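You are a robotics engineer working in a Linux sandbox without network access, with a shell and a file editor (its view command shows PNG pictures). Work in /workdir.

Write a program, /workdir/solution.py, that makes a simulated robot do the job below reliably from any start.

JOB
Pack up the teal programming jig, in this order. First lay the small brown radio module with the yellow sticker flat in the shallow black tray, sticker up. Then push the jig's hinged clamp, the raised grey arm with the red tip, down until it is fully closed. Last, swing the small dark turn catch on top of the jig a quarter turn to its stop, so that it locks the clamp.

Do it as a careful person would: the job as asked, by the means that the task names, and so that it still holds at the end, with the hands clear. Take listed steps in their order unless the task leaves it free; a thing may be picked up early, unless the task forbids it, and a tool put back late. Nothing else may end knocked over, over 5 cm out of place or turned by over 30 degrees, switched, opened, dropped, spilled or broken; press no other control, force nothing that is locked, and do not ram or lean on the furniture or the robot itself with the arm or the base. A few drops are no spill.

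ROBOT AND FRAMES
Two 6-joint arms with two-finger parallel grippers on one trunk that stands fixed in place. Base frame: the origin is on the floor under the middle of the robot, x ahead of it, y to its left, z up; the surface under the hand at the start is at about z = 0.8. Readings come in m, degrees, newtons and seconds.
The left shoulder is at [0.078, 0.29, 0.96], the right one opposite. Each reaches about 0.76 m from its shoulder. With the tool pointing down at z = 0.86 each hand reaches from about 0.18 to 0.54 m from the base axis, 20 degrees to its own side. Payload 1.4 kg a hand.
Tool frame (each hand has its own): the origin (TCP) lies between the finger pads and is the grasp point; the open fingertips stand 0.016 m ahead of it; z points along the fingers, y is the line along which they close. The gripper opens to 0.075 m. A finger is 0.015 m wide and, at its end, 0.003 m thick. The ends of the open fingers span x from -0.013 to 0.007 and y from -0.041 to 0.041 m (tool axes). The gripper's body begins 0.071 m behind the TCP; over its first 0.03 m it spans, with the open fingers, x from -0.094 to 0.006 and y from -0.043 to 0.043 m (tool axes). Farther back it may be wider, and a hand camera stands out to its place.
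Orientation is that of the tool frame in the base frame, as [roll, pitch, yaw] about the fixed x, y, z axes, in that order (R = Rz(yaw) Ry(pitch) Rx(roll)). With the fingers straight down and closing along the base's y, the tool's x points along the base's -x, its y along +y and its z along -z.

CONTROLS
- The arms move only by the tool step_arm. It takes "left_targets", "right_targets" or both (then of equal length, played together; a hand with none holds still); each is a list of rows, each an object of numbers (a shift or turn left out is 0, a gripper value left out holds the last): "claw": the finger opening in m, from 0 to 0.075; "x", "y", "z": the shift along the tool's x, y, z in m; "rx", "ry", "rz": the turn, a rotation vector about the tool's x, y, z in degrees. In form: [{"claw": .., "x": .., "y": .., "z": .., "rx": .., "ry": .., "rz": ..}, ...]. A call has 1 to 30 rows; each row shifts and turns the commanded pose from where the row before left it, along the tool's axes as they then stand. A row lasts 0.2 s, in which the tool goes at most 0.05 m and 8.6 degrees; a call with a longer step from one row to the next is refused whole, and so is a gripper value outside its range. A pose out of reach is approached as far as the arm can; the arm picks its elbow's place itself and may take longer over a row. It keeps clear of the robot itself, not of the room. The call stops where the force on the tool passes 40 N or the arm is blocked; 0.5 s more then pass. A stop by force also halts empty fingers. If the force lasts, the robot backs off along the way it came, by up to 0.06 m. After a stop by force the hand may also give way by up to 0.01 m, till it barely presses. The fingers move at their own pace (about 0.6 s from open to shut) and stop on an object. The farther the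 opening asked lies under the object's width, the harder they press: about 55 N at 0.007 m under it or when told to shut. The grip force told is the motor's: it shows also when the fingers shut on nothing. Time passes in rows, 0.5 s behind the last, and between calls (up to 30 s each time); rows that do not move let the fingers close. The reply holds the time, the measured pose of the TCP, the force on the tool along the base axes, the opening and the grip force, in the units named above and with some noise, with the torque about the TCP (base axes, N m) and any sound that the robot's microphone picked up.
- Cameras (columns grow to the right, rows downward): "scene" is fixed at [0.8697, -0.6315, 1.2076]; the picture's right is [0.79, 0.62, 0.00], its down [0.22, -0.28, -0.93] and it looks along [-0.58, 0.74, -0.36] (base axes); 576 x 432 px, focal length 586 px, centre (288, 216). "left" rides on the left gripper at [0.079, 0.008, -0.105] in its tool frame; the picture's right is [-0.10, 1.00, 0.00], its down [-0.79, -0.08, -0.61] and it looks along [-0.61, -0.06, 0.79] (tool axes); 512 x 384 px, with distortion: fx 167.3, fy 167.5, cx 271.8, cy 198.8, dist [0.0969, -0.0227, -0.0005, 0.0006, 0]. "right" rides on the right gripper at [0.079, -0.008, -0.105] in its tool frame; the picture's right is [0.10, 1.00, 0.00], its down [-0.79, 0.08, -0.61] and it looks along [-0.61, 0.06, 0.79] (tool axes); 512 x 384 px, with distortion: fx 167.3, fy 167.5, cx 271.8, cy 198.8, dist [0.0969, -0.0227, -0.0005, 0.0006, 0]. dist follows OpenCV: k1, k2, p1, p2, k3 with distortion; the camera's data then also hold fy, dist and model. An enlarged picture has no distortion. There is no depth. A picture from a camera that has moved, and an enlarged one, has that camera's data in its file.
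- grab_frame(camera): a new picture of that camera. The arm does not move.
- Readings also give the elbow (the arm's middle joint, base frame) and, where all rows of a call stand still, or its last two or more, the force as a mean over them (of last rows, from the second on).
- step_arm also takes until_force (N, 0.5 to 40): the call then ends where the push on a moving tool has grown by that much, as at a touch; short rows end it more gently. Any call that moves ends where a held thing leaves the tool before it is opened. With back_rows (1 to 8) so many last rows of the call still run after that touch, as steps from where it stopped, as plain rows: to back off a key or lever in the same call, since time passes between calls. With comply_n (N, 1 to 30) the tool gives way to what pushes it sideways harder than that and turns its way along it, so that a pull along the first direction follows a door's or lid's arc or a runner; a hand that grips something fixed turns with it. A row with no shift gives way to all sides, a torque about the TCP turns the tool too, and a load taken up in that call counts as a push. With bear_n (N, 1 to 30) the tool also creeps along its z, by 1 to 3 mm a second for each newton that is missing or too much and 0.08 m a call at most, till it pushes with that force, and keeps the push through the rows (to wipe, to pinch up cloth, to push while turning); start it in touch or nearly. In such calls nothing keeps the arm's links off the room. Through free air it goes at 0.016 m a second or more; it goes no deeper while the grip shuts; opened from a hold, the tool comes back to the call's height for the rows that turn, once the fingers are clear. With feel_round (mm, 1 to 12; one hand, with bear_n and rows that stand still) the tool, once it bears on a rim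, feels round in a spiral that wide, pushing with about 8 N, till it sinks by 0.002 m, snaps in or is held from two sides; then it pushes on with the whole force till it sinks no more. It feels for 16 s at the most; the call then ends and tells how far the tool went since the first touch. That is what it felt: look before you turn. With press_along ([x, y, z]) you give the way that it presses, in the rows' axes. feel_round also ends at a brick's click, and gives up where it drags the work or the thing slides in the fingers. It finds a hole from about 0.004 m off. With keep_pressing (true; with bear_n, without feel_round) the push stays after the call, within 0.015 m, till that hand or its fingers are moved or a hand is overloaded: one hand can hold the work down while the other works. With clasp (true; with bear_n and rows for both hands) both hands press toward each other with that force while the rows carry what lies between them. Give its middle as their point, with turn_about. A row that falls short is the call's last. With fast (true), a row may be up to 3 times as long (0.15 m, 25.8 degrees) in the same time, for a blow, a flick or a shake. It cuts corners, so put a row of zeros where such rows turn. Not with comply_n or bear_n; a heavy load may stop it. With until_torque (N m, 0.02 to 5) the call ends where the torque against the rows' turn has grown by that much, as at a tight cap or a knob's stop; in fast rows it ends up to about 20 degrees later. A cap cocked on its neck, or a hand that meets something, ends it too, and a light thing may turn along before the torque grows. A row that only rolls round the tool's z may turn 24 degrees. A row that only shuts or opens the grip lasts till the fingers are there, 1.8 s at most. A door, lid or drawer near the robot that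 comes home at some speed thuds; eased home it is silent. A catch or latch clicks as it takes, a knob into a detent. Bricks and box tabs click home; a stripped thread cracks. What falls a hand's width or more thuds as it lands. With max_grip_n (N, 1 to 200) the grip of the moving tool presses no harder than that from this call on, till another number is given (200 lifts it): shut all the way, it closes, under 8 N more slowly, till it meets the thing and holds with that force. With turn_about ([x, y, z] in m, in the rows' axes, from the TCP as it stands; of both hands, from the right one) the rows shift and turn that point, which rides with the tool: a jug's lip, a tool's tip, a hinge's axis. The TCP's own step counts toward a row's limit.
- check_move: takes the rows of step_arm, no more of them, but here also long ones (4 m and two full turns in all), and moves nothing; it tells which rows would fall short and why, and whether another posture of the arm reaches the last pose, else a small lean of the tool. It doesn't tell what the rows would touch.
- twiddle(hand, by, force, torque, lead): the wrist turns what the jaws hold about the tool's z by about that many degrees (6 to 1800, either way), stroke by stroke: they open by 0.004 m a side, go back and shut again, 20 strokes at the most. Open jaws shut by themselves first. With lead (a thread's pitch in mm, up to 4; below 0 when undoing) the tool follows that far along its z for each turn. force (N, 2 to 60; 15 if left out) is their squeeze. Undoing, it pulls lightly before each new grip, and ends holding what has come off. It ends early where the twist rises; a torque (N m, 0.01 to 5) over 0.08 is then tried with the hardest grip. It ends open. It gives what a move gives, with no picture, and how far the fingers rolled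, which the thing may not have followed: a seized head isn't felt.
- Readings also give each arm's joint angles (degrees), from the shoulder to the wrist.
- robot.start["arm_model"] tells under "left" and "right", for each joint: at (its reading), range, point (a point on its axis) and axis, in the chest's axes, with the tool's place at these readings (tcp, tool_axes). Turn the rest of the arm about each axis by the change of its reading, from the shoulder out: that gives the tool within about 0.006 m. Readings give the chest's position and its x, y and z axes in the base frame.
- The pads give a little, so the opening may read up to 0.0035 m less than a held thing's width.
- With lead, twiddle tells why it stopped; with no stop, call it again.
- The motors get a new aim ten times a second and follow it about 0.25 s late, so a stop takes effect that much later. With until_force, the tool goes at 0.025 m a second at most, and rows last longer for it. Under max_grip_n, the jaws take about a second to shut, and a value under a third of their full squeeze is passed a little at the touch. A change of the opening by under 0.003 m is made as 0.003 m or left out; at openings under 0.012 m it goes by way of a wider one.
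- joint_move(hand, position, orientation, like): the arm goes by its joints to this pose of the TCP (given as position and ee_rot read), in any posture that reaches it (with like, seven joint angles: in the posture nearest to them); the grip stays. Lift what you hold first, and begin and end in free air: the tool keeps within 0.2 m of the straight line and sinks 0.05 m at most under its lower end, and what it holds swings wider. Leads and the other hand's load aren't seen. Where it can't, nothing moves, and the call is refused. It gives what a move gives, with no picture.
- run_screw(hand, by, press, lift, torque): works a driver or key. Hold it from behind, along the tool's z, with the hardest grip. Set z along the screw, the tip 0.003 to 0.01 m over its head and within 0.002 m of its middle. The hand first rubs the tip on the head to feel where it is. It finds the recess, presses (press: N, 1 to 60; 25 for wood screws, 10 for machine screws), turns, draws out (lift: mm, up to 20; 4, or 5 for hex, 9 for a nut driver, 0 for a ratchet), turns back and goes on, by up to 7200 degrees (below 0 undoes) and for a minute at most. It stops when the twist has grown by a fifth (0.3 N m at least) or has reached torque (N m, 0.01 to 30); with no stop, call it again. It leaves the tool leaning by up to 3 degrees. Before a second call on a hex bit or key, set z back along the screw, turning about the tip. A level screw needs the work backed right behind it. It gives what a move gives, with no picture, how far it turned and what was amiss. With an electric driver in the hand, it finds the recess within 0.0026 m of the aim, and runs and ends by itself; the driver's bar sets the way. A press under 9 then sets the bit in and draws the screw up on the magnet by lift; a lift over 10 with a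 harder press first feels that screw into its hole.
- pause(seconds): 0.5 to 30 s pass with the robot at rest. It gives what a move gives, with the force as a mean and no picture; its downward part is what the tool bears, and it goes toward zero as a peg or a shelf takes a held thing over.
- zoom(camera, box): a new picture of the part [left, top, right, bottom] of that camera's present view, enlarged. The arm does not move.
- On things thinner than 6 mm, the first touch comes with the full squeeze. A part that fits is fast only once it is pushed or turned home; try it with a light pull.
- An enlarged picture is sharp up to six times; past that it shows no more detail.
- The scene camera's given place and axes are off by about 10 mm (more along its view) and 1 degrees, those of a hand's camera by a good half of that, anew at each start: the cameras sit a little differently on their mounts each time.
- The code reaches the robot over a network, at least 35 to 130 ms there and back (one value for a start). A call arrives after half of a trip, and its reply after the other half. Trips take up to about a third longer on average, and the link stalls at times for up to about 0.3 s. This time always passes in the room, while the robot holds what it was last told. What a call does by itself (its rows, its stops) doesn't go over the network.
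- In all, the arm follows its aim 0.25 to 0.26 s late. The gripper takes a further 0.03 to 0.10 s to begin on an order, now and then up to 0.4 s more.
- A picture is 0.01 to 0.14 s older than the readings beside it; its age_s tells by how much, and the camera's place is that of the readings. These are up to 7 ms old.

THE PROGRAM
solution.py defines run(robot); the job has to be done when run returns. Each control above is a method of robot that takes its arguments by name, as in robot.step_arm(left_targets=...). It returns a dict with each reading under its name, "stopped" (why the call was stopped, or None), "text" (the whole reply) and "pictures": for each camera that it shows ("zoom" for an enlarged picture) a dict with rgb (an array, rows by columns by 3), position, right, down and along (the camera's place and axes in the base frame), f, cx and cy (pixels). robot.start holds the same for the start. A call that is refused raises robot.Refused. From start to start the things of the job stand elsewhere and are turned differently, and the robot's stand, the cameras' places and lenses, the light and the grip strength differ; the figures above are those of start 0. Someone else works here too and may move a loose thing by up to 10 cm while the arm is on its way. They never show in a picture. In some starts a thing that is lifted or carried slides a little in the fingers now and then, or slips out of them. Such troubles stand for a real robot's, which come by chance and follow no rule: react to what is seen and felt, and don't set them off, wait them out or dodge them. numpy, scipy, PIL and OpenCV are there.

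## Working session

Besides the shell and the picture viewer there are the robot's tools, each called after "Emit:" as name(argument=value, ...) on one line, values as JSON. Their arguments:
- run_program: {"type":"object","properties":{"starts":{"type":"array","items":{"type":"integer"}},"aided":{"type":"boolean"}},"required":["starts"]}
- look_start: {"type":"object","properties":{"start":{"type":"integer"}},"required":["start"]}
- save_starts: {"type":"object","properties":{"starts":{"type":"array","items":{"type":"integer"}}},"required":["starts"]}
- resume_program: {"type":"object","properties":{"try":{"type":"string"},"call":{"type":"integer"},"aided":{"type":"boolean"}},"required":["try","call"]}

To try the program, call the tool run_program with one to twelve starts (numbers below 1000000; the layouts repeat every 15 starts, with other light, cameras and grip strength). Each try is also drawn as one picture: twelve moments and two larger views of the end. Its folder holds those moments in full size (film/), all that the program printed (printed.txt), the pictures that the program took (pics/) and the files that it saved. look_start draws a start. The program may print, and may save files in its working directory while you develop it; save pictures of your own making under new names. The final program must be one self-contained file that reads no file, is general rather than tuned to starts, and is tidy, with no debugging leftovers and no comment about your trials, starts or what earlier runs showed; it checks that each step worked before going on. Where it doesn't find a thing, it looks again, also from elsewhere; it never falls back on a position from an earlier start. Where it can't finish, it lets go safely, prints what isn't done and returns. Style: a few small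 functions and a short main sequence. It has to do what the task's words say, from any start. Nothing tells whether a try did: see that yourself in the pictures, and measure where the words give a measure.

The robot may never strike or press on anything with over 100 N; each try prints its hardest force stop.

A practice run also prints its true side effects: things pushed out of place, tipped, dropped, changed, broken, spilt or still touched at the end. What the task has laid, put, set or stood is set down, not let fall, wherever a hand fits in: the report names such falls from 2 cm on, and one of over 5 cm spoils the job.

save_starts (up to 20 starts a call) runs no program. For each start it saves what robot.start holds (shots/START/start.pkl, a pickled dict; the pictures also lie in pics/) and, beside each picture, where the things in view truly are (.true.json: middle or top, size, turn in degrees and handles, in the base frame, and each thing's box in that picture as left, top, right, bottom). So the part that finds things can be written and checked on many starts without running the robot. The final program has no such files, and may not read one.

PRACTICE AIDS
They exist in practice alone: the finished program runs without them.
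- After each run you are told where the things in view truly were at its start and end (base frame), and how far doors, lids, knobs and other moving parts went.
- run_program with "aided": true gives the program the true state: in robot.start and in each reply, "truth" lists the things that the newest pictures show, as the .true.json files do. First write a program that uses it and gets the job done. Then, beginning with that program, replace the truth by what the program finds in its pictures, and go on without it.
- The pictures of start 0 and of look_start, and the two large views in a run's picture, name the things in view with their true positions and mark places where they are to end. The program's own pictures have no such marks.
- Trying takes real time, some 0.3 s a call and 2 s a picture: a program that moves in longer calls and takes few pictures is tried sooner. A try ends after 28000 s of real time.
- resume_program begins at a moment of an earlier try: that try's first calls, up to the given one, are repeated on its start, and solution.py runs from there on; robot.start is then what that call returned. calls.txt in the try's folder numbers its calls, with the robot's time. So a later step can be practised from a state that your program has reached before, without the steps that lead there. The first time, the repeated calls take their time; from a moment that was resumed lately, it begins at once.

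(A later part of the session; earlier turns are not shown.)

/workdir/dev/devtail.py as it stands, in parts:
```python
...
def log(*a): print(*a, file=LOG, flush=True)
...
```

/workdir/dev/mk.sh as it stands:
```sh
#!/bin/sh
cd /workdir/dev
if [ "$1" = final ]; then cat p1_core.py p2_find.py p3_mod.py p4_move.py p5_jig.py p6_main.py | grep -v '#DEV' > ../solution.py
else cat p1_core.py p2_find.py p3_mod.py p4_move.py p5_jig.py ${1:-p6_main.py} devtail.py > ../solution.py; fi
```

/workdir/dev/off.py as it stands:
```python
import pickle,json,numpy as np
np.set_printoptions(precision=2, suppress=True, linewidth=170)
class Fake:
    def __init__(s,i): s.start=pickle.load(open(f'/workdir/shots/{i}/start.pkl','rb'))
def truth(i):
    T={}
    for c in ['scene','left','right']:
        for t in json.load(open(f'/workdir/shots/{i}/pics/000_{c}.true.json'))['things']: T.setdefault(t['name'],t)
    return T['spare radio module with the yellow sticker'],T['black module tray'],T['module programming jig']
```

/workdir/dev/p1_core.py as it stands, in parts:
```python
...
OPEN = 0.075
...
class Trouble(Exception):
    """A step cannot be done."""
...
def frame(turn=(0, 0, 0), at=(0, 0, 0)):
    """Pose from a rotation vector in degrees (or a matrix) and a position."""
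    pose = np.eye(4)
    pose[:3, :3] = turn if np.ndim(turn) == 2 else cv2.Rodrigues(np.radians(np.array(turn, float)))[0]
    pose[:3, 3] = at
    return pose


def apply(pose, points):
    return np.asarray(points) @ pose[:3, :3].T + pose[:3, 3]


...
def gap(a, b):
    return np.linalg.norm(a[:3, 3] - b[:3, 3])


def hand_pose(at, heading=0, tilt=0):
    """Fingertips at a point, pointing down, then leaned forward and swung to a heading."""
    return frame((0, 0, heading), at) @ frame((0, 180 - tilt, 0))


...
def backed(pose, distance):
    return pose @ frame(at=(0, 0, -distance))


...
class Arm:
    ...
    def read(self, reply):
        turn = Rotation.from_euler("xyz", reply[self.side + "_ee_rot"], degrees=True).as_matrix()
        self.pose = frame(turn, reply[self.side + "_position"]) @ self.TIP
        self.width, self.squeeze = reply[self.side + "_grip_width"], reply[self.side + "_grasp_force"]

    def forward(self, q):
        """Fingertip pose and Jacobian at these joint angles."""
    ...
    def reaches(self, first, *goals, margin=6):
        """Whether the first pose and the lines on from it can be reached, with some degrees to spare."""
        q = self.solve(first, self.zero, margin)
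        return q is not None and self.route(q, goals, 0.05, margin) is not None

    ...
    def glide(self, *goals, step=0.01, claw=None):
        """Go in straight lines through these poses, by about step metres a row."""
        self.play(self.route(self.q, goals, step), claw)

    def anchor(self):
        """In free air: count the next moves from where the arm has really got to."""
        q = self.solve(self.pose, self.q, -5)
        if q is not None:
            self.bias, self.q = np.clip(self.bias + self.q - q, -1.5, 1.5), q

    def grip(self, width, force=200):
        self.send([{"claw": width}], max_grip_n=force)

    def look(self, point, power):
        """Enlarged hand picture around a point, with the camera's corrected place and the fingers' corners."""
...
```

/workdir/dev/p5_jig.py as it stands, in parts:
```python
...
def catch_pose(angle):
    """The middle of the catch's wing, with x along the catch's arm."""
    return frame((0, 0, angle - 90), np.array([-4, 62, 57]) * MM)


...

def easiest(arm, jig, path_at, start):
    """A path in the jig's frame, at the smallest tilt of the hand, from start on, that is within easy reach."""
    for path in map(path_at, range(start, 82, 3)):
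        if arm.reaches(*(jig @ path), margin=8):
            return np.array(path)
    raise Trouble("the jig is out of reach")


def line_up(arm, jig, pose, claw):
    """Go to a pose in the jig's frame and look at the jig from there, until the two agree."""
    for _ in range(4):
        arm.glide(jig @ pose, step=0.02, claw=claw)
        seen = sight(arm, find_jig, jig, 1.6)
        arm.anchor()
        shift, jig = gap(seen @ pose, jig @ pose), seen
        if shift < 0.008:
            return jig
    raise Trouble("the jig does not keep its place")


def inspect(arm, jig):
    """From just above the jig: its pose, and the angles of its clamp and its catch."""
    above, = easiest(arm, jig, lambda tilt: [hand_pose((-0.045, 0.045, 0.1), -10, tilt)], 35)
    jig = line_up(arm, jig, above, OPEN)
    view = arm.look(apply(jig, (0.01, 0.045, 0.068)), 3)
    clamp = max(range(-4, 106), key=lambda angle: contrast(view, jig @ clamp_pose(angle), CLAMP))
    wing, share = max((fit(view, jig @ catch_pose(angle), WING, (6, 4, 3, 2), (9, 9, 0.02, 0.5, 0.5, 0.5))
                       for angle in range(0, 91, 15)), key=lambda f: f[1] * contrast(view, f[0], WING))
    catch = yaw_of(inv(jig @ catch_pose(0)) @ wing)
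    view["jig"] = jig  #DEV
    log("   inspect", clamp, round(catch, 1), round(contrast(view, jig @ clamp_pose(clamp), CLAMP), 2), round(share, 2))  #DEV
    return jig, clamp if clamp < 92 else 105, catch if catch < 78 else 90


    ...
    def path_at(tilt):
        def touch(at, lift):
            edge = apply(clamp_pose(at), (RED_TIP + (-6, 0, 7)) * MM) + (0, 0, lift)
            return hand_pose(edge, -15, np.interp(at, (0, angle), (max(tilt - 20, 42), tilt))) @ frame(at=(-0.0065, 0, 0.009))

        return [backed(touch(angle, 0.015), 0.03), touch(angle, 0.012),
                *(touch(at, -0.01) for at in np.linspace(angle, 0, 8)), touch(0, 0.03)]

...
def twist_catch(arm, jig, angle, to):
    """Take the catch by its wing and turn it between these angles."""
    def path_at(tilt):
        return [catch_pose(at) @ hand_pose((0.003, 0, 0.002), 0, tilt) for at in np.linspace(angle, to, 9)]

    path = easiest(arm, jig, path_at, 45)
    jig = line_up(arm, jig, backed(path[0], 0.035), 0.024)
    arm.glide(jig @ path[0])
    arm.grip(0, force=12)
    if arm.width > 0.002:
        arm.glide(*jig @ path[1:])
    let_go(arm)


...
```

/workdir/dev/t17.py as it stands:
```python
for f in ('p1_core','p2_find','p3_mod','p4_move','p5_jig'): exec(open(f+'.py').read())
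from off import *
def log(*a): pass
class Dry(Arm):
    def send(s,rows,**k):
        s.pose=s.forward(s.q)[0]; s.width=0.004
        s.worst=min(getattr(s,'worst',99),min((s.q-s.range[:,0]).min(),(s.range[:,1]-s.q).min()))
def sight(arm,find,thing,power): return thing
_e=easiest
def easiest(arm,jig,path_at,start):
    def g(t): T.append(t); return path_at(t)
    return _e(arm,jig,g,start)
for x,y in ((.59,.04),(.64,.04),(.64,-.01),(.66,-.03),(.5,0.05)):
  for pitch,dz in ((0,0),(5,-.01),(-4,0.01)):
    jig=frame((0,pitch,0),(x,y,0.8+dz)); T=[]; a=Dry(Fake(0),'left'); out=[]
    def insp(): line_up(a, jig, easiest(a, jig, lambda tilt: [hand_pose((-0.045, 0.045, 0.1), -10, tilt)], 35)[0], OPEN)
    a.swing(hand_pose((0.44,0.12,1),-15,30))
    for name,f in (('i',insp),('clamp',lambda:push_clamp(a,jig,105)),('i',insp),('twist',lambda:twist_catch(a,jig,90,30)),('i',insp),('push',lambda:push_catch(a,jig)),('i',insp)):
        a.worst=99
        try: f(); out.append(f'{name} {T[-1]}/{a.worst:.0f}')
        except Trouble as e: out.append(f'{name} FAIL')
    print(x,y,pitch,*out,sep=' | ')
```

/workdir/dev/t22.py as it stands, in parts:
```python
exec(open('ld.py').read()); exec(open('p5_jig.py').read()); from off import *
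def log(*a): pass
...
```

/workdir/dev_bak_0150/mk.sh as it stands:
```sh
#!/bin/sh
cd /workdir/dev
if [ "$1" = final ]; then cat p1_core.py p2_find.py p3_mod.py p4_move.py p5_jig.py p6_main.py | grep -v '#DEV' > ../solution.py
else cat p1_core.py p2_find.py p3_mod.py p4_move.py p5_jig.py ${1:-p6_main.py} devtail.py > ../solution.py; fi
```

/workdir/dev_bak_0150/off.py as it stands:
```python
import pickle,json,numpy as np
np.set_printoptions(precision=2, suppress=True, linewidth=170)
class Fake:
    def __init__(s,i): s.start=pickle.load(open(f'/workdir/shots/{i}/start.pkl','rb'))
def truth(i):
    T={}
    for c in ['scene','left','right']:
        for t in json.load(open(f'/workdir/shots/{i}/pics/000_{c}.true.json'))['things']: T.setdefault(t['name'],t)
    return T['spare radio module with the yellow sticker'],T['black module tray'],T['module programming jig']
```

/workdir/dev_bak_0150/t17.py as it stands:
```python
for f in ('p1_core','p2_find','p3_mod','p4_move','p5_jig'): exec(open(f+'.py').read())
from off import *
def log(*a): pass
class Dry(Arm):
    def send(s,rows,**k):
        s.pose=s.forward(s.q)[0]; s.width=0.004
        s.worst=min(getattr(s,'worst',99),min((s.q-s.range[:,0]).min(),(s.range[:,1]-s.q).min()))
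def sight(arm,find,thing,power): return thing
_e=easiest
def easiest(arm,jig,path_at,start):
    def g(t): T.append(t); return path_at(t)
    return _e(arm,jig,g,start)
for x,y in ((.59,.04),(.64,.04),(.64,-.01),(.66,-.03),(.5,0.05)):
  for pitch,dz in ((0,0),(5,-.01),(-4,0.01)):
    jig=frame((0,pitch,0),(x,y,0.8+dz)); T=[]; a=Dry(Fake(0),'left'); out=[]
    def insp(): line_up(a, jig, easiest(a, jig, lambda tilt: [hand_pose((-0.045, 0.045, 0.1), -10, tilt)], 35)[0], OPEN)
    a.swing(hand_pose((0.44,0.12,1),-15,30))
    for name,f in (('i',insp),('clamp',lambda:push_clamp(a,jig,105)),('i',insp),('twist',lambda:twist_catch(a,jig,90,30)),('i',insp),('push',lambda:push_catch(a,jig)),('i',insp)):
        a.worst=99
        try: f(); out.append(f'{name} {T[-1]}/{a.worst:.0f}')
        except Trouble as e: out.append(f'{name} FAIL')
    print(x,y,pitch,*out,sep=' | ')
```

```bash
cd /workdir/dev; python - <<'EOF'
def sub(fn, a, b):
    s = open(fn).read(); assert s.count(a) == 1, (fn, a, s.count(a)); open(fn, "w").write(s.replace(a, b))
s = open("p5_jig.py").read()
a = s[s.index("def easiest"):s.index("    view = arm.look(apply(jig, (0.01")]
sub("p5_jig.py", a, '''def easiest(arm, jig, path_at, start):
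    """A path in the jig's frame, at the smallest tilt of the hand, from start on, that leaves reach to spare."""
    for spare, tilt in itertools.product((0.01, 0), range(start, 82, 3)):
        path = np.array(path_at(tilt))
        if all(arm.reaches(*frame(at=(farther, 0, 0)) @ jig @ path, margin=8) for farther in (spare, 0)):
            return path
    raise Trouble("the jig is out of reach")


def line_up(arm, jig, path_at, start, claw):
    """Go to the head of a path and look at the jig from there, until the two agree. Gives the jig and the path."""
    for _ in range(5):
        path = easiest(arm, jig, path_at, start)
        arm.glide(jig @ path[0], step=0.02, claw=claw)
        seen = sight(arm, find_jig, jig, 1.6)
        arm.anchor()
        shift, jig = gap(seen @ path[0], jig @ path[0]), seen
        if shift < 0.008 and arm.reaches(*jig @ path, margin=3):
            return jig, jig @ path
    raise Trouble("the jig does not keep its place")


def inspect(arm, jig):
    """From just above the jig: its pose, and the angles of its clamp and its catch."""
    jig, _ = line_up(arm, jig, lambda tilt: [hand_pose((-0.045, 0.045, 0.1), -10, tilt)], 35, OPEN)
''')
sub("p5_jig.py", '''        return [catch_pose(at) @ hand_pose((0.003, 0, 0.002), 0, tilt) for at in np.linspace(angle, to, 9)]

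    path = easiest(arm, jig, path_at, 45)
    jig = line_up(arm, jig, backed(path[0], 0.035), 0.024)
    arm.glide(jig @ path[0])
    arm.grip(0, force=12)
    if arm.width > 0.002:
        arm.glide(*jig @ path[1:])
''', '''        turn = [catch_pose(at) @ hand_pose((0.003, 0, 0.002), 0, tilt) for at in np.linspace(angle, to, 9)]
        return [backed(turn[0], 0.035), *turn]

    _, path = line_up(arm, jig, path_at, 45, 0.024)
    arm.glide(path[1])
    arm.grip(0, force=12)
    if arm.width > 0.002:
        arm.glide(*path[2:])
''')
sub("p5_jig.py", '''    path = easiest(arm, jig, path_at, 45)
    path = line_up(arm, jig, path[0], OPEN) @ path
''', '''    _, path = line_up(arm, jig, path_at, 45, OPEN)
''')
sub("t17.py", "line_up(a, jig, easiest(a, jig, lambda tilt: [hand_pose((-0.045, 0.045, 0.1), -10, tilt)], 35)[0], OPEN)", "line_up(a, jig, lambda tilt: [hand_pose((-0.045, 0.045, 0.1), -10, tilt)], 35, OPEN)")
sub("t17.py", "s.pose=s.forward(s.q)[0]; s.width=0.004", "s.pose=s.forward(s.q)[0]; s.width=0.004; s.squeeze=0")
EOF
time python t17.py
```

```text
0.59 | 0.04 | 0 | i 35/55 | clamp 48/22 | i 35/55 | twist 45/54 | i 35/55 | push 45/43 | i 35/55
0.59 | 0.04 | 5 | i 35/45 | clamp 54/23 | i 35/45 | twist 45/43 | i 35/45 | push 45/44 | i 35/45
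0.59 | 0.04 | -4 | i 35/61 | clamp 45/26 | i 35/61 | twist 45/56 | i 35/61 | push 45/42 | i 35/61
0.64 | 0.04 | 0 | i 35/36 | clamp 60/24 | i 35/36 | twist 45/27 | i 35/36 | push 45/41 | i 35/36
0.64 | 0.04 | 5 | i 38/27 | clamp 66/23 | i 38/27 | twist 51/25 | i 38/27 | push 45/41 | i 38/27
0.64 | 0.04 | -4 | i 35/47 | clamp 57/29 | i 35/47 | twist 45/39 | i 35/47 | push 45/40 | i 35/47
0.64 | -0.01 | 0 | i 35/20 | clamp 66/20 | i 35/20 | twist 48/27 | i 35/20 | push 45/44 | i 35/20
0.64 | -0.01 | 5 | i 41/21 | clamp 72/21 | i 41/21 | twist 54/27 | i 41/21 | push 45/40 | i 41/21
0.64 | -0.01 | -4 | i 35/35 | clamp 60/22 | i 35/35 | twist 45/32 | i 35/35 | push 45/43 | i 35/35
0.66 | -0.03 | 0 | i 41/20 | clamp 75/20 | i 41/20 | twist 54/24 | i 41/20 | push 45/36 | i 41/20
0.66 | -0.03 | 5 | i 47/21 | clamp 81/21 | i 47/21 | twist 60/24 | i 47/21 | push 45/22 | i 47/18
0.66 | -0.03 | -4 | i 38/26 | clamp 69/24 | i 38/26 | twist 48/21 | i 38/26 | push 45/44 | i 38/26
0.5 | 0.05 | 0 | i 35/62 | clamp 42/55 | i 35/62 | twist 45/56 | i 35/62 | push 45/47 | i 35/62
0.5 | 0.05 | 5 | i 35/56 | clamp 42/44 | i 35/56 | twist 45/54 | i 35/56 | push 45/48 | i 35/56
0.5 | 0.05 | -4 | i 35/66 | clamp 42/60 | i 35/66 | twist 45/56 | i 35/66 | push 45/45 | i 35/65
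real	0m6.305s
user	0m6.412s
sys	0m0.064s
```

```bash
cd /workdir/dev; ./mk.sh; cat > chk.sh <<'EOF'
#!/bin/sh
cd /workdir/runs
for d in $1_start*; do echo "== $d $(tail -1 $d/log.txt | cut -d' ' -f2) | $(grep -E 'inspect [0-9-]' $d/log.txt | cut -d' ' -f5,6 | tr '\n' ';') $(grep plan $d/log.txt | cut -c1-22 | tr '\n' ';')"; grep -E "TROUBLE|None|!!|heard: [^c]|slid|left the" $d/log.txt | cut -c1-220; done
EOF
chmod +x chk.sh
```

```text
(no output)
```

Emit:
run_program(starts=[8,10,11,12,13,14,24,39])

```text
start 8: the program ran to its end; ended at 214 s after 100 calls; force stops 0; side effects: none; picture: runs/017_start8/film.png
truly, at the start (base frame, m): spare radio module with the yellow sticker middle [0.452, -0.009, 0.805], turned -148.0 degrees; black module tray middle [0.361, -0.304, 0.804], turned -38.0 degrees; jig clamp middle [0.696, 0.074, 0.881], turned to 105.0 degrees (shut 0.0, open 105.0); jig turn catch middle [0.643, 0.102, 0.852], turned to 90.0 degrees (shut 0.0, open 90.0); START key middle [0.604, -0.008, 0.83], slid to -0.0 (shut 0.0, open 0.002); spare radio module with the orange sticker middle [0.338, -0.45, 0.805], turned -90.0 degrees; module programming jig middle [0.64, 0.04, 0.823], turned -90.0 degrees; tester contact arm middle [0.599, -0.306, 0.834], turned to -40.0 degrees (shut -40.0, open 0.0)
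truly, at the end (base frame, m): spare radio module with the yellow sticker middle [0.363, -0.311, 0.807], turned -131.0 degrees; black module tray middle [0.366, -0.308, 0.804], turned -38.0 degrees; jig clamp middle [0.641, 0.074, 0.846], turned to -0.0 degrees (shut 0.0, open 105.0); jig turn catch middle [0.636, 0.095, 0.852], turned to -0.0 degrees (shut 0.0, open 90.0); spare radio module with the orange sticker middle [0.338, -0.45, 0.805], turned -90.0 degrees; spare radio module with the blue sticker middle [0.338, -0.55, 0.805], turned -90.0 degrees; coin cell marked A middle [0.565, -0.45, 0.802], turned 30.0 degrees; tester contact arm middle [0.599, -0.306, 0.834], turned to -40.0 degrees (shut -40.0, open 0.0); coin cell tester middle [0.59, -0.33, 0.811], turned -90.0 degrees; coin cell marked C middle [0.565, -0.522, 0.802], turned 30.0 degrees; bronze pocket drive middle [0.67, -0.46, 0.804], turned -78.0 degrees; memory stick middle [0.697, -0.296, 0.804], turned -11.0 degrees
truly, parts that move: jig clamp turns from 0 (shut) to 105 (open) degrees: 105 at the start, -0 to 105 on the way, -0 at the end; jig turn catch turns from 0 (shut) to 90 (open) degrees: 90 at the start, -0 to 90 on the way, -0 at the end; START key slides from 0 (shut) to 2 (open) mm: -0 at the start, -0 to -0 on the way, -0 at the end; tester contact arm turns from -40 (shut) to 0 (open) degrees: -40 at the start, -40 to -40 on the way, -40 at the end; METER key slides from 0 (shut) to 2 (open) mm: -0 at the start, -0 to -0 on the way, -0 at the end; PING key slides from 0 (shut) to 2 (open) mm: -0 at the start, -0 to -0 on the way, -0 at the end; LOG key slides from 0 (shut) to 2 (open) mm: -0 at the start, -0 to -0 on the way, -0 at the end; console power switch turns from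 -12 (shut) to 12 (open) degrees: 12 at the start, 12 to 12 on the way, 12 at the end
The jig is packed up.

start 10: the program ran to its end; ended at 224 s after 101 calls; force stops 0; side effects: none; picture: runs/017_start10/film.png
truly, at the start (base frame, m): spare radio module with the yellow sticker middle [0.429, -0.068, 0.805], turned -129.0 degrees; black module tray middle [0.358, -0.225, 0.804], turned -152.0 degrees; jig clamp middle [0.696, 0.024, 0.881], turned to 105.0 degrees (shut 0.0, open 105.0); jig turn catch middle [0.643, 0.052, 0.852], turned to 90.0 degrees (shut 0.0, open 90.0); START key middle [0.604, -0.058, 0.83], slid to -0.0 (shut 0.0, open 0.002); spare radio module with the orange sticker middle [0.282, -0.5, 0.805], turned -90.0 degrees; tester contact arm middle [0.599, -0.356, 0.834], turned to -40.0 degrees (shut -40.0, open 0.0); coin cell tester middle [0.59, -0.38, 0.811], turned -90.0 degrees; module programming jig middle [0.64, -0.01, 0.823], turned -90.0 degrees
truly, at the end (base frame, m): spare radio module with the yellow sticker middle [0.357, -0.226, 0.807], turned -70.0 degrees; black module tray middle [0.358, -0.225, 0.804], turned -152.0 degrees; jig clamp middle [0.641, 0.024, 0.846], turned to -0.0 degrees (shut 0.0, open 105.0); jig turn catch middle [0.636, 0.045, 0.852], turned to -0.0 degrees (shut 0.0, open 90.0); tester contact arm middle [0.599, -0.356, 0.834], turned to -40.0 degrees (shut -40.0, open 0.0); coin cell tester middle [0.59, -0.38, 0.811], turned -90.0 degrees; coin cell marked A middle [0.565, -0.5, 0.802], turned 30.0 degrees; coin cell marked B middle [0.553, -0.536, 0.802], turned 30.0 degrees; coin cell marked C middle [0.565, -0.572, 0.802], turned 30.0 degrees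; bronze pocket drive middle [0.67, -0.51, 0.804], turned -78.0 degrees; memory stick middle [0.697, -0.346, 0.804], turned -11.0 degrees
truly, parts that move: jig clamp turns from 0 (shut) to 105 (open) degrees: 105 at the start, -0 to 105 on the way, -0 at the end; jig turn catch turns from 0 (shut) to 90 (open) degrees: 90 at the start, -0 to 90 on the way, -0 at the end; START key slides from 0 (shut) to 2 (open) mm: -0 at the start, -0 to -0 on the way, -0 at the end; tester contact arm turns from -40 (shut) to 0 (open) degrees: -40 at the start, -40 to -40 on the way, -40 at the end; HALT key slides from 0 (shut) to 2 (open) mm: -0 at the start, -0 to -0 on the way, -0 at the end; PING key slides from 0 (shut) to 2 (open) mm: -0 at the start, -0 to -0 on the way, -0 at the end; LOG key slides from 0 (shut) to 2 (open) mm: -0 at the start, -0 to -0 on the way, -0 at the end; METER key slides from 0 (shut) to 2 (open) mm: -0 at the start, -0 to -0 on the way, -0 at the end
The jig is packed up.

start 11: the program ran to its end; ended at 199 s after 91 calls; force stops 0; side effects: none; picture: runs/017_start11/film.png
truly, at the start (base frame, m): spare radio module with the yellow sticker middle [0.497, 0.095, 0.805], turned 166.0 degrees; black module tray middle [0.349, -0.023, 0.804], turned -50.0 degrees; jig clamp middle [0.696, 0.074, 0.881], turned to 105.0 degrees (shut 0.0, open 105.0); jig turn catch middle [0.643, 0.102, 0.852], turned to 90.0 degrees (shut 0.0, open 90.0); spare radio module with the orange sticker middle [0.44, -0.256, 0.805], turned -90.0 degrees; spare radio module with the blue sticker middle [0.44, -0.356, 0.805], turned -90.0 degrees; START key middle [0.604, -0.008, 0.83], slid to -0.0 (shut 0.0, open 0.002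); module programming jig middle [0.64, 0.04, 0.823], turned -90.0 degrees; tester contact arm middle [0.599, -0.306, 0.834], turned to -40.0 degrees (shut -40.0, open 0.0)
truly, at the end (base frame, m): spare radio module with the yellow sticker middle [0.349, -0.02, 0.807], turned -148.0 degrees; black module tray middle [0.347, -0.019, 0.804], turned -51.0 degrees; jig clamp middle [0.64, 0.074, 0.846], turned to -0.0 degrees (shut 0.0, open 105.0); jig turn catch middle [0.635, 0.095, 0.852], turned to -0.0 degrees (shut 0.0, open 90.0); spare radio module with the blue sticker middle [0.44, -0.356, 0.805], turned -90.0 degrees; spare radio module with the orange sticker middle [0.44, -0.256, 0.805], turned -90.0 degrees; coin cell marked A middle [0.565, -0.45, 0.802], turned 30.0 degrees; coin cell marked B middle [0.553, -0.486, 0.802], turned 30.0 degrees; tester contact arm middle [0.599, -0.306, 0.834], turned to -40.0 degrees (shut -40.0, open 0.0); coin cell tester middle [0.59, -0.33, 0.811], turned -90.0 degrees; coin cell marked C middle [0.565, -0.522, 0.802], turned 30.0 degrees; bronze pocket drive middle [0.67, -0.46, 0.804], turned -78.0 degrees; memory stick middle [0.697, -0.296, 0.804], turned -11.0 degrees
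truly, parts that move: jig clamp turns from 0 (shut) to 105 (open) degrees: 105 at the start, -0 to 105 on the way, -0 at the end; jig turn catch turns from 0 (shut) to 90 (open) degrees: 90 at the start, -0 to 90 on the way, -0 at the end; START key slides from 0 (shut) to 2 (open) mm: -0 at the start, -0 to -0 on the way, -0 at the end; tester contact arm turns from -40 (shut) to 0 (open) degrees: -40 at the start, -40 to -40 on the way, -40 at the end; top drawer unit drawer slides from 0 (shut) to 455 (open) mm: 0 at the start, 0 to 0 on the way, 0 at the end; console power switch turns from -12 (shut) to 12 (open) degrees: 12 at the start, 12 to 12 on the way, 12 at the end; PING key slides from 0 (shut) to 2 (open) mm: -0 at the start, -0 to -0 on the way, -0 at the end
The jig is packed up.

start 12: the program ran to its end; ended at 202 s after 96 calls; force stops 0; side effects: none; picture: runs/017_start12/film.png
truly, at the start (base frame, m): spare radio module with the yellow sticker middle [0.359, 0.11, 0.805], turned 81.0 degrees; black module tray middle [0.277, -0.109, 0.804], turned -166.0 degrees; jig clamp middle [0.646, 0.074, 0.881], turned to 105.0 degrees (shut 0.0, open 105.0); jig turn catch middle [0.593, 0.102, 0.852], turned to 90.0 degrees (shut 0.0, open 90.0); START key middle [0.554, -0.008, 0.83], slid to -0.0 (shut 0.0, open 0.002); module programming jig middle [0.59, 0.04, 0.823], turned -90.0 degrees; tester contact arm middle [0.549, -0.306, 0.834], turned to -40.0 degrees (shut -40.0, open 0.0); coin cell tester middle [0.54, -0.33, 0.811], turned -90.0 degrees; spare radio module with the orange sticker middle [0.293, -0.45, 0.805], turned -90.0 degrees
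truly, at the end (base frame, m): spare radio module with the yellow sticker middle [0.277, -0.108, 0.807], turned 51.0 degrees; black module tray middle [0.277, -0.109, 0.804], turned -166.0 degrees; jig clamp middle [0.59, 0.074, 0.846], turned to -0.0 degrees (shut 0.0, open 105.0); jig turn catch middle [0.585, 0.096, 0.852], turned to -0.0 degrees (shut 0.0, open 90.0); coin cell marked A middle [0.515, -0.45, 0.802], turned 30.0 degrees; tester contact arm middle [0.549, -0.306, 0.834], turned to -40.0 degrees (shut -40.0, open 0.0); coin cell tester middle [0.54, -0.33, 0.811], turned -90.0 degrees; coin cell marked C middle [0.515, -0.522, 0.802], turned 30.0 degrees; bronze pocket drive middle [0.62, -0.46, 0.804], turned -78.0 degrees; memory stick middle [0.647, -0.296, 0.804], turned -11.0 degrees; black card reader middle [0.693, -0.445, 0.807], turned -98.0 degrees; HALT key middle [0.728, -0.335, 0.84], slid to -0.0 (shut 0.0, open 0.002); SAVE key middle [0.728, -0.301, 0.84], slid to -0.0 (shut 0.0, open 0.002); FLASH key middle [0.728, -0.267, 0.84], slid to -0.0 (shut 0.0, open 0.002); METER key middle [0.728, -0.233, 0.84], slid to -0.0 (shut 0.0, open 0.002); black USB lead middle [0.696, -0.595, 0.818]
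truly, parts that move: jig clamp turns from 0 (shut) to 105 (open) degrees: 105 at the start, -0 to 105 on the way, -0 at the end; jig turn catch turns from 0 (shut) to 90 (open) degrees: 90 at the start, -0 to 90 on the way, -0 at the end; START key slides from 0 (shut) to 2 (open) mm: -0 at the start, -0 to -0 on the way, -0 at the end; tester contact arm turns from -40 (shut) to 0 (open) degrees: -40 at the start, -40 to -40 on the way, -40 at the end; LOG key slides from 0 (shut) to 2 (open) mm: -0 at the start, -0 to -0 on the way, -0 at the end; FLASH key slides from 0 (shut) to 2 (open) mm: -0 at the start, -0 to -0 on the way, -0 at the end; HALT key slides from 0 (shut) to 2 (open) mm: -0 at the start, -0 to -0 on the way, -0 at the end; SAVE key slides from 0 (shut) to 2 (open) mm: -0 at the start, -0 to -0 on the way, -0 at the end
The jig is packed up.

start 13: the program ran to its end; ended at 189 s after 94 calls; force stops 0; side effects: none; picture: runs/017_start13/film.png
truly, at the start (base frame, m): spare radio module with the yellow sticker middle [0.377, 0.055, 0.805], turned 30.0 degrees; black module tray middle [0.393, -0.291, 0.804], turned 111.0 degrees; jig clamp middle [0.646, 0.074, 0.881], turned to 105.0 degrees (shut 0.0, open 105.0); jig turn catch middle [0.593, 0.102, 0.852], turned to 90.0 degrees (shut 0.0, open 90.0); START key middle [0.554, -0.008, 0.83], slid to -0.0 (shut 0.0, open 0.002); tester contact arm middle [0.549, -0.306, 0.834], turned to -40.0 degrees (shut -40.0, open 0.0); coin cell tester middle [0.54, -0.33, 0.811], turned -90.0 degrees; module programming jig middle [0.59, 0.04, 0.823], turned -90.0 degrees; spare radio module with the orange sticker middle [0.421, -0.45, 0.805], turned -90.0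 degrees; coin cell marked A middle [0.515, -0.45, 0.802], turned 30.0 degrees; memory stick middle [0.647, -0.296, 0.804], turned -11.0 degrees; coin cell marked B middle [0.503, -0.486, 0.802], turned 30.0 degrees
truly, at the end (base frame, m): spare radio module with the yellow sticker middle [0.396, -0.29, 0.807], turned 31.0 degrees; black module tray middle [0.393, -0.291, 0.804], turned 111.0 degrees; jig clamp middle [0.59, 0.074, 0.846], turned to -0.0 degrees (shut 0.0, open 105.0); jig turn catch middle [0.585, 0.096, 0.852], turned to -0.0 degrees (shut 0.0, open 90.0); spare radio module with the orange sticker middle [0.421, -0.45, 0.805], turned -90.0 degrees; coin cell marked A middle [0.515, -0.45, 0.802], turned 30.0 degrees; tester contact arm middle [0.549, -0.306, 0.834], turned to -40.0 degrees (shut -40.0, open 0.0); coin cell marked B middle [0.503, -0.486, 0.802], turned 30.0 degrees; coin cell tester middle [0.54, -0.33, 0.811], turned -90.0 degrees; coin cell marked C middle [0.515, -0.522, 0.802], turned 30.0 degrees; bronze pocket drive middle [0.62, -0.46, 0.804], turned -78.0 degrees; memory stick middle [0.647, -0.296, 0.804], turned -11.0 degrees; black card reader middle [0.693, -0.445, 0.807], turned -98.0 degrees; HALT key middle [0.728, -0.335, 0.84], slid to -0.0 (shut 0.0, open 0.002); SAVE key middle [0.728, -0.301, 0.84], slid to -0.0 (shut 0.0, open 0.002); FLASH key middle [0.728, -0.267, 0.84], slid to -0.0 (shut 0.0, open 0.002)
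truly, parts that move: jig clamp turns from 0 (shut) to 105 (open) degrees: 105 at the start, -0 to 105 on the way, -0 at the end; jig turn catch turns from 0 (shut) to 90 (open) degrees: 90 at the start, -0 to 90 on the way, -0 at the end; START key slides from 0 (shut) to 2 (open) mm: -0 at the start, -0 to -0 on the way, -0 at the end; tester contact arm turns from -40 (shut) to 0 (open) degrees: -40 at the start, -40 to -40 on the way, -40 at the end; SAVE key slides from 0 (shut) to 2 (open) mm: -0 at the start, -0 to -0 on the way, -0 at the end; FLASH key slides from 0 (shut) to 2 (open) mm: -0 at the start, -0 to -0 on the way, -0 at the end; HALT key slides from 0 (shut) to 2 (open) mm: -0 at the start, -0 to -0 on the way, -0 at the end; METER key slides from 0 (shut) to 2 (open) mm: -0 at the start, -0 to -0 on the way, -0 at the end
The jig is packed up.

start 14: the program ran to its end; ended at 209 s after 102 calls; force stops 0; side effects: none; picture: runs/017_start14/film.png
truly, at the start (base frame, m): spare radio module with the yellow sticker middle [0.317, 0.082, 0.805], turned -51.0 degrees; black module tray middle [0.44, -0.135, 0.804], turned -117.0 degrees; jig clamp middle [0.646, 0.074, 0.881], turned to 105.0 degrees (shut 0.0, open 105.0); jig turn catch middle [0.593, 0.102, 0.852], turned to 90.0 degrees (shut 0.0, open 90.0); START key middle [0.554, -0.008, 0.83], slid to -0.0 (shut 0.0, open 0.002); module programming jig middle [0.59, 0.04, 0.823], turned -90.0 degrees; tester contact arm middle [0.549, -0.306, 0.834], turned to -40.0 degrees (shut -40.0, open 0.0); coin cell tester middle [0.54, -0.33, 0.811], turned -90.0 degrees; spare radio module with the orange sticker middle [0.282, -0.45, 0.805], turned -90.0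 degrees
truly, at the end (base frame, m): spare radio module with the yellow sticker middle [0.443, -0.134, 0.807], turned -37.0 degrees; black module tray middle [0.44, -0.135, 0.804], turned -117.0 degrees; jig clamp middle [0.59, 0.074, 0.846], turned to -0.0 degrees (shut 0.0, open 105.0); jig turn catch middle [0.585, 0.095, 0.852], turned to -0.0 degrees (shut 0.0, open 90.0); spare radio module with the orange sticker middle [0.282, -0.45, 0.805], turned -90.0 degrees; spare radio module with the blue sticker middle [0.282, -0.55, 0.805], turned -90.0 degrees; tester contact arm middle [0.549, -0.306, 0.834], turned to -40.0 degrees (shut -40.0, open 0.0); coin cell marked B middle [0.503, -0.486, 0.802], turned 30.0 degrees; coin cell tester middle [0.54, -0.33, 0.811], turned -90.0 degrees; bronze pocket drive middle [0.62, -0.46, 0.804], turned -78.0 degrees; memory stick middle [0.647, -0.296, 0.804], turned -11.0 degrees; black card reader middle [0.693, -0.445, 0.807], turned -98.0 degrees; HALT key middle [0.728, -0.335, 0.84], slid to -0.0 (shut 0.0, open 0.002); SAVE key middle [0.728, -0.301, 0.84], slid to -0.0 (shut 0.0, open 0.002); FLASH key middle [0.728, -0.267, 0.84], slid to -0.0 (shut 0.0, open 0.002)
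truly, parts that move: jig clamp turns from 0 (shut) to 105 (open) degrees: 105 at the start, -0 to 105 on the way, -0 at the end; jig turn catch turns from 0 (shut) to 90 (open) degrees: 90 at the start, -0 to 90 on the way, -0 at the end; START key slides from 0 (shut) to 2 (open) mm: -0 at the start, -0 to -0 on the way, -0 at the end; tester contact arm turns from -40 (shut) to 0 (open) degrees: -40 at the start, -40 to -40 on the way, -40 at the end; METER key slides from 0 (shut) to 2 (open) mm: -0 at the start, -0 to -0 on the way, -0 at the end; LOG key slides from 0 (shut) to 2 (open) mm: -0 at the start, -0 to -0 on the way, -0 at the end; FLASH key slides from 0 (shut) to 2 (open) mm: -0 at the start, -0 to -0 on the way, -0 at the end; HALT key slides from 0 (shut) to 2 (open) mm: -0 at the start, -0 to -0 on the way, -0 at the end
The jig is packed up.

start 24: the program ran to its end; ended at 225 s after 108 calls; force stops 0; side effects: none; picture: runs/017_start24/film.png
truly, at the start (base frame, m): spare radio module with the yellow sticker middle [0.48, -0.142, 0.805], turned 20.0 degrees; black module tray middle [0.422, -0.343, 0.804], turned -160.0 degrees; jig clamp middle [0.696, 0.024, 0.881], turned to 105.0 degrees (shut 0.0, open 105.0); jig turn catch middle [0.643, 0.052, 0.852], turned to 90.0 degrees (shut 0.0, open 90.0); START key middle [0.604, -0.058, 0.83], slid to -0.0 (shut 0.0, open 0.002); tester contact arm middle [0.599, -0.356, 0.834], turned to -40.0 degrees (shut -40.0, open 0.0); coin cell tester middle [0.59, -0.38, 0.811], turned -90.0 degrees; module programming jig middle [0.64, -0.01, 0.823], turned -90.0 degrees; spare radio module with the orange sticker middle [0.44, -0.531, 0.805], turned -90.0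 degrees
truly, at the end (base frame, m): spare radio module with the yellow sticker middle [0.424, -0.345, 0.807], turned -71.0 degrees; black module tray middle [0.422, -0.343, 0.804], turned -160.0 degrees; jig clamp middle [0.641, 0.024, 0.846], turned to -0.0 degrees (shut 0.0, open 105.0); jig turn catch middle [0.636, 0.045, 0.852], turned to -0.0 degrees (shut 0.0, open 90.0); spare radio module with the orange sticker middle [0.44, -0.531, 0.805], turned -90.0 degrees; tester contact arm middle [0.599, -0.356, 0.834], turned to -40.0 degrees (shut -40.0, open 0.0); coin cell tester middle [0.59, -0.38, 0.811], turned -90.0 degrees; coin cell marked A middle [0.565, -0.5, 0.802], turned 30.0 degrees; coin cell marked B middle [0.553, -0.536, 0.802], turned 30.0 degrees; spare radio module with the blue sticker middle [0.44, -0.631, 0.805], turned -90.0 degrees; coin cell marked C middle [0.565, -0.572, 0.802], turned 30.0 degrees; bronze pocket drive middle [0.67, -0.51, 0.804], turned -78.0 degrees; memory stick middle [0.697, -0.346, 0.804], turned -11.0 degrees
truly, parts that move: jig clamp turns from 0 (shut) to 105 (open) degrees: 105 at the start, -0 to 105 on the way, -0 at the end; jig turn catch turns from 0 (shut) to 90 (open) degrees: 90 at the start, -0 to 90 on the way, -0 at the end; START key slides from 0 (shut) to 2 (open) mm: -0 at the start, -0 to -0 on the way, -0 at the end; tester contact arm turns from -40 (shut) to 0 (open) degrees: -40 at the start, -40 to -40 on the way, -40 at the end; FLASH key slides from 0 (shut) to 2 (open) mm: -0 at the start, -0 to -0 on the way, -0 at the end; METER key slides from 0 (shut) to 2 (open) mm: -0 at the start, -0 to -0 on the way, -0 at the end; LOG key slides from 0 (shut) to 2 (open) mm: -0 at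 the start, -0 to -0 on the way, -0 at the end; PING key slides from 0 (shut) to 2 (open) mm: -0 at the start, -0 to -0 on the way, -0 at the end
The jig is packed up.

start 39: the program ran to its end; ended at 219 s after 104 calls; force stops 0; side effects: none; picture: runs/017_start39/film.png
truly, at the start (base frame, m): spare radio module with the yellow sticker middle [0.48, -0.142, 0.805], turned 20.0 degrees; black module tray middle [0.422, -0.343, 0.804], turned -160.0 degrees; jig clamp middle [0.696, 0.024, 0.881], turned to 105.0 degrees (shut 0.0, open 105.0); jig turn catch middle [0.643, 0.052, 0.852], turned to 90.0 degrees (shut 0.0, open 90.0); spare radio module with the orange sticker middle [0.44, -0.531, 0.805], turned -90.0 degrees; spare radio module with the blue sticker middle [0.44, -0.631, 0.805], turned -90.0 degrees; coin cell marked B middle [0.553, -0.536, 0.802], turned 30.0 degrees; coin cell marked A middle [0.565, -0.5, 0.802], turned 30.0 degrees; coin cell marked C middle [0.565, -0.572, 0.802], turned 30.0 degrees; START key middle [0.604, -0.058, 0.83], slid to -0.0 (shut 0.0, open 0.002); module programming jig middle [0.64, -0.01, 0.823], turned -90.0 degrees; coin cell tester middle [0.59, -0.38, 0.811], turned -90.0 degrees; tester contact arm middle [0.599, -0.356, 0.834], turned to -40.0 degrees (shut -40.0, open 0.0)
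truly, at the end (base frame, m): spare radio module with the yellow sticker middle [0.425, -0.346, 0.807], turned -71.0 degrees; black module tray middle [0.422, -0.343, 0.804], turned -160.0 degrees; jig clamp middle [0.641, 0.023, 0.846], turned to -0.0 degrees (shut 0.0, open 105.0); jig turn catch middle [0.636, 0.045, 0.852], turned to -0.0 degrees (shut 0.0, open 90.0); spare radio module with the orange sticker middle [0.44, -0.531, 0.805], turned -90.0 degrees; tester contact arm middle [0.599, -0.356, 0.834], turned to -40.0 degrees (shut -40.0, open 0.0); coin cell tester middle [0.59, -0.38, 0.811], turned -90.0 degrees; coin cell marked A middle [0.565, -0.5, 0.802], turned 30.0 degrees; coin cell marked B middle [0.553, -0.536, 0.802], turned 30.0 degrees; spare radio module with the blue sticker middle [0.44, -0.631, 0.805], turned -90.0 degrees; coin cell marked C middle [0.565, -0.572, 0.802], turned 30.0 degrees; bronze pocket drive middle [0.67, -0.51, 0.804], turned -78.0 degrees; memory stick middle [0.697, -0.346, 0.804], turned -11.0 degrees
truly, parts that move: jig clamp turns from 0 (shut) to 105 (open) degrees: 105 at the start, -0 to 105 on the way, -0 at the end; jig turn catch turns from 0 (shut) to 90 (open) degrees: 90 at the start, -0 to 90 on the way, -0 at the end; START key slides from 0 (shut) to 2 (open) mm: -0 at the start, -0 to -0 on the way, -0 at the end; tester contact arm turns from -40 (shut) to 0 (open) degrees: -40 at the start, -40 to -40 on the way, -40 at the end; PING key slides from 0 (shut) to 2 (open) mm: -0 at the start, -0 to -0 on the way, -0 at the end; LOG key slides from 0 (shut) to 2 (open) mm: -0 at the start, -0 to -0 on the way, -0 at the end; METER key slides from 0 (shut) to 2 (open) mm: -0 at the start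, -0 to -0 on the way, -0 at the end; console power switch turns from -12 (shut) to 12 (open) degrees: 12 at the start, 12 to 12 on the way, 12 at the end
The jig is packed up.
```

```bash
cd /workdir/dev; ./chk.sh 017; for s in 8 11; do echo; grep -E "pack_module|let_go|find_(module|tray)" ../runs/017_start$s/log.txt | cut -c1-150 | sed -n '4,34p'; done
```

```text
== 017_start10 224s | 104 84.7;0 83.8;0 33.5;0 0.5;    plan right 10 180 1;
== 017_start11 199s | 104 86.2;0 85.6;0 30.0;0 0.0;    plan left 10 180 39;
== 017_start12 202s | 103 86.2;0 84.8;0 32.0;0 0.3;    plan left 10 0 48.8;
== 017_start13 189s | 104 87.2;0 87.5;0 33.2;0 0.3;    plan right 10 0 31.;
== 017_start14 209s | 105 85.7;0 84.5;0 34.8;0 0.5;    plan right 10 0 -40;
== 017_start24 225s | 105 85.8;0 85.5;0 35.4;0 1.0;    plan right 10 0 -71;
== 017_start39 219s | 102 87.9;0 85.5;0 32.6;0 1.0;    plan right 10 0 -71;
== 017_start8 214s | 101 88.4;0 88.0;0 33.2;0 1.1;    plan right 10 180 5;

   find_module #3 [448.3  -9.7 798.1] tilt [ 0.2 -0.5] yaw -144
   find_tray #3 [ 371.8 -306.7  807.4] tilt [-1.1  0.5] yaw 55
 58s r achieve/pack_module n28 at [447.7 -11.7 869.8] err [-0.6 -2.  -1.3] F [-0.6 -1.7  0.5] w 47.0
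 59s r pack_module/close_in n1 at [447.6 -11.6 869.8] err [-0.6 -1.9 -1.3] F [-4.1 -3.9 -0.5] w 47.0
   find_module #4 [453.4  -8.9 804. ] tilt [ 0.3 -2.2] yaw -145
 63s r pack_module/close_in n3 at [453.4  -8.6 828.9] err [-0.   0.2 -0.1] F [0.  0.1 1.3] w 47.0
   find_module #5 [454.1  -8.5 802.8] tilt [ 0.7 -1.7] yaw -145
 67s r pack_module/touch_down n5 at [452.8  -6.6 808.4] err [-1.3  1.9  0.5] F [-1.7 -0.5  1.6] w 47.0
 68s r pack_module/touch_down n1 at [451.9  -7.6 804.1] err [-2.1  0.9  0.2] F [-5.5 -2.9  1.6] w 47.0
 68s r pack_module/touch_down n1 at [451.9  -7.4 803.9] err [-2.1  1.1  4. ] F [1.4 1.  2.6] w 47.0
 70s r pack_module/grip n1 at [453.1  -7.3 803.7] err [-0.9  1.2  3.8] F [2.  2.1 3.2] w 30.3
 72s r achieve/pack_module n6 at [454.2  -6.2 829.2] err [0.1 2.3 1.2] F [10.9  7.9 -0.3] w 30.3
 79s r pack_module/close_in n30 at [ 377.7 -276.8  829.1] err [-1.9  1.2  1. ] F [ 5.8  0.3 -0.6] w 30.3
 80s r pack_module/close_in n4 at [ 368.6 -306.8  828.7] err [-3.2 -0.2  0.8] F [-1.4  0.8 -0.9] w 30.3
   find_tray #6 [ 362.6 -309.1  798.1] tilt [-0.9  2.1] yaw 54
 85s r pack_module/close_in n1 at [ 361.7 -307.9  823.5] err [-0.9  1.2  0.4] F [ 3.1  0.4 -1.4] w 30.3
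   find_tray #7 [ 363.  -308.7  797.9] tilt [-1.5  1.9] yaw 54
 88s r let_go/touch_down n4 at [ 359.9 -310.2  803.2] err [-3.1 -1.6 -1.8] F [-1.7  1.6  2. ] w 30.3
 89s r let_go/touch_down n1 at [ 359.9 -309.7  802.8] err [-3.1 -1.   1.8] F [0.1 0.1 5.6] w 30.3
 90s r pack_module/let_go n1 at [ 359.4 -310.5  803.6] err [-0.5 -0.8  0.8] F [ 3.6  0.2 -0.4] w 30.3
 91s r let_go/grip n1 at [ 359.1 -310.5  803.6] err [-0.8 -0.8  0.8] F [ 3.6 -0.7 -0.5] w 44.4
 93s r pack_module/let_go n7 at [ 353.8 -320.6  862.2] err [ 0.7 -1.8 -0.6] F [ 0.1  0.6 -3. ] w 44.4
 94s r achieve/pack_module n2 at [ 362.7 -307.9  865.7] err [-0.3  0.8 -3.3] F [-4.5 -0.8  0.7] w 75.1
   find_module #8 [ 364.7 -315.9  803.1] tilt [-0.2 -4.1] yaw -128
   find_tray #9 [ 367.  -313.6  798.3] tilt [-1.   1.8] yaw 55
 163s l let_go/grip n1 at [640.2 101.5 857.5] err [ 0.5 -0.2  4.1] F [0.5 0.2 0.1] w 17.8
 165s l twist_catch/let_go n7 at [623.2 139.8 901.2] err [2.8 1.4 0.7] F [10.5 -0.6  1. ] w 17.8

   find_module #2 [492.   82.9 804.3] tilt [ 0.4 -0.2] yaw 167
   find_tray #2 [349.9 -28.3 797.5] tilt [-0.4  0.1] yaw 40
 49s r pack_module/park n30 at [ 389.  -309.9 1021.7] err [-1.3 -0.1  0.5] F [3.9 0.5 3.7] w 75.0
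 52s r pack_module/park n14 at [ 379.  -399.5 1052.7] err [-1.   0.5  2.7] F [ 0.9 -0.7  0.2] w 75.0
 59s l achieve/pack_module n30 at [498.9 249.2 999.7] err [-1.6 -0.5 -1.5] F [-4.5  0.7 -2.1] w 47.1
 65s l achieve/pack_module n26 at [490.6  83.1 870.4] err [-1.3  0.3 -0.7] F [-5.4  3.1 -1.8] w 47.1
 65s l pack_module/close_in n1 at [490.6  83.1 870.5] err [-1.4  0.2 -0.6] F [-3.9  1.4 -0.3] w 47.1
   find_module #3 [493.5  95.5 803.3] tilt [-0.3 -3.5] yaw 165
 70s l pack_module/close_in n6 at [494.4  97.1 829.2] err [0.9 1.6 0.7] F [ 5.7 -2.8  0.1] w 47.1
   find_module #4 [495.3  97.5 802.4] tilt [ 0.2 -2.8] yaw 165
 74s l pack_module/touch_down n5 at [493.5  97.5 805. ] err [-1.9  0.  -2.5] F [ 4.2 -2.8  0.9] w 47.1
 74s l pack_module/touch_down n1 at [494.2  97.8 802.3] err [-1.1  0.3 -1.2] F [-2.3  0.8  2.2] w 47.1
 75s l pack_module/touch_down n1 at [494.6  97.4 800.9] err [-0.7 -0.1  1.4] F [-3.7  0.8  2.7] w 47.1
 77s l pack_module/grip n1 at [495.2  97.3 801.1] err [-0.1 -0.2  1.6] F [ 3.5 -1.8  3.6] w 30.4
 79s l achieve/pack_module n6 at [494.8  97.9 827.3] err [-0.5  0.4 -0.2] F [-3.4  0.4 -2.7] w 30.4
 85s l pack_module/close_in n26 at [346.7 -27.6 827.7] err [-3.2  0.7  0.2] F [-1.3  0.9 -1.5] w 30.4
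   find_tray #5 [347.1 -23.5 800.9] tilt [0.7 0.2] yaw 38
 88s l let_go/touch_down n5 at [349.  -24.  805.8] err [ 2.  -0.5 -2.2] F [-0.9 -0.2  1.5] w 30.4
 89s l let_go/touch_down n1 at [349.1 -24.1 804.9] err [ 2.  -0.7  0.8] F [ 0.9 -2.7  4.8] w 30.4
 90s l pack_module/let_go n1 at [349.4 -24.1 805.3] err [ 0.3 -0.   0.4] F [-0.9  0.4  1.6] w 30.4
 91s l let_go/grip n1 at [350.7 -26.2 805.8] err [ 1.6 -2.1  0.9] F [ 0.7 -0.7  1.8] w 44.6
 93s l pack_module/let_go n7 at [343.  -33.6 862.7] err [ 2.  -2.6 -2.1] F [-0.5  1.  -2.3] w 44.6
 94s l achieve/pack_module n2 at [350.9 -25.9 871. ] err [ 3.9 -2.5 -1. ] F [-2.3  2.7 -0.4] w 75.0
   find_module #6 [346.8 -19.3 807.2] tilt [-0.1 -3.3] yaw -149
   find_tray #7 [345.  -17.5 800.6] tilt [1.1 0.1] yaw 38
 149s l let_go/grip n1 at [639.8  97.9 856.3] err [ 0.2 -1.5 -0.2] F [-1.7  0.1 -0.2] w 17.7
 151s l twist_catch/let_go n6 at [622.5 137.9 897.8] err [ 3.1  3.7 -1.7] F [ 8.1 -0.6  0.4] w 17.7
```

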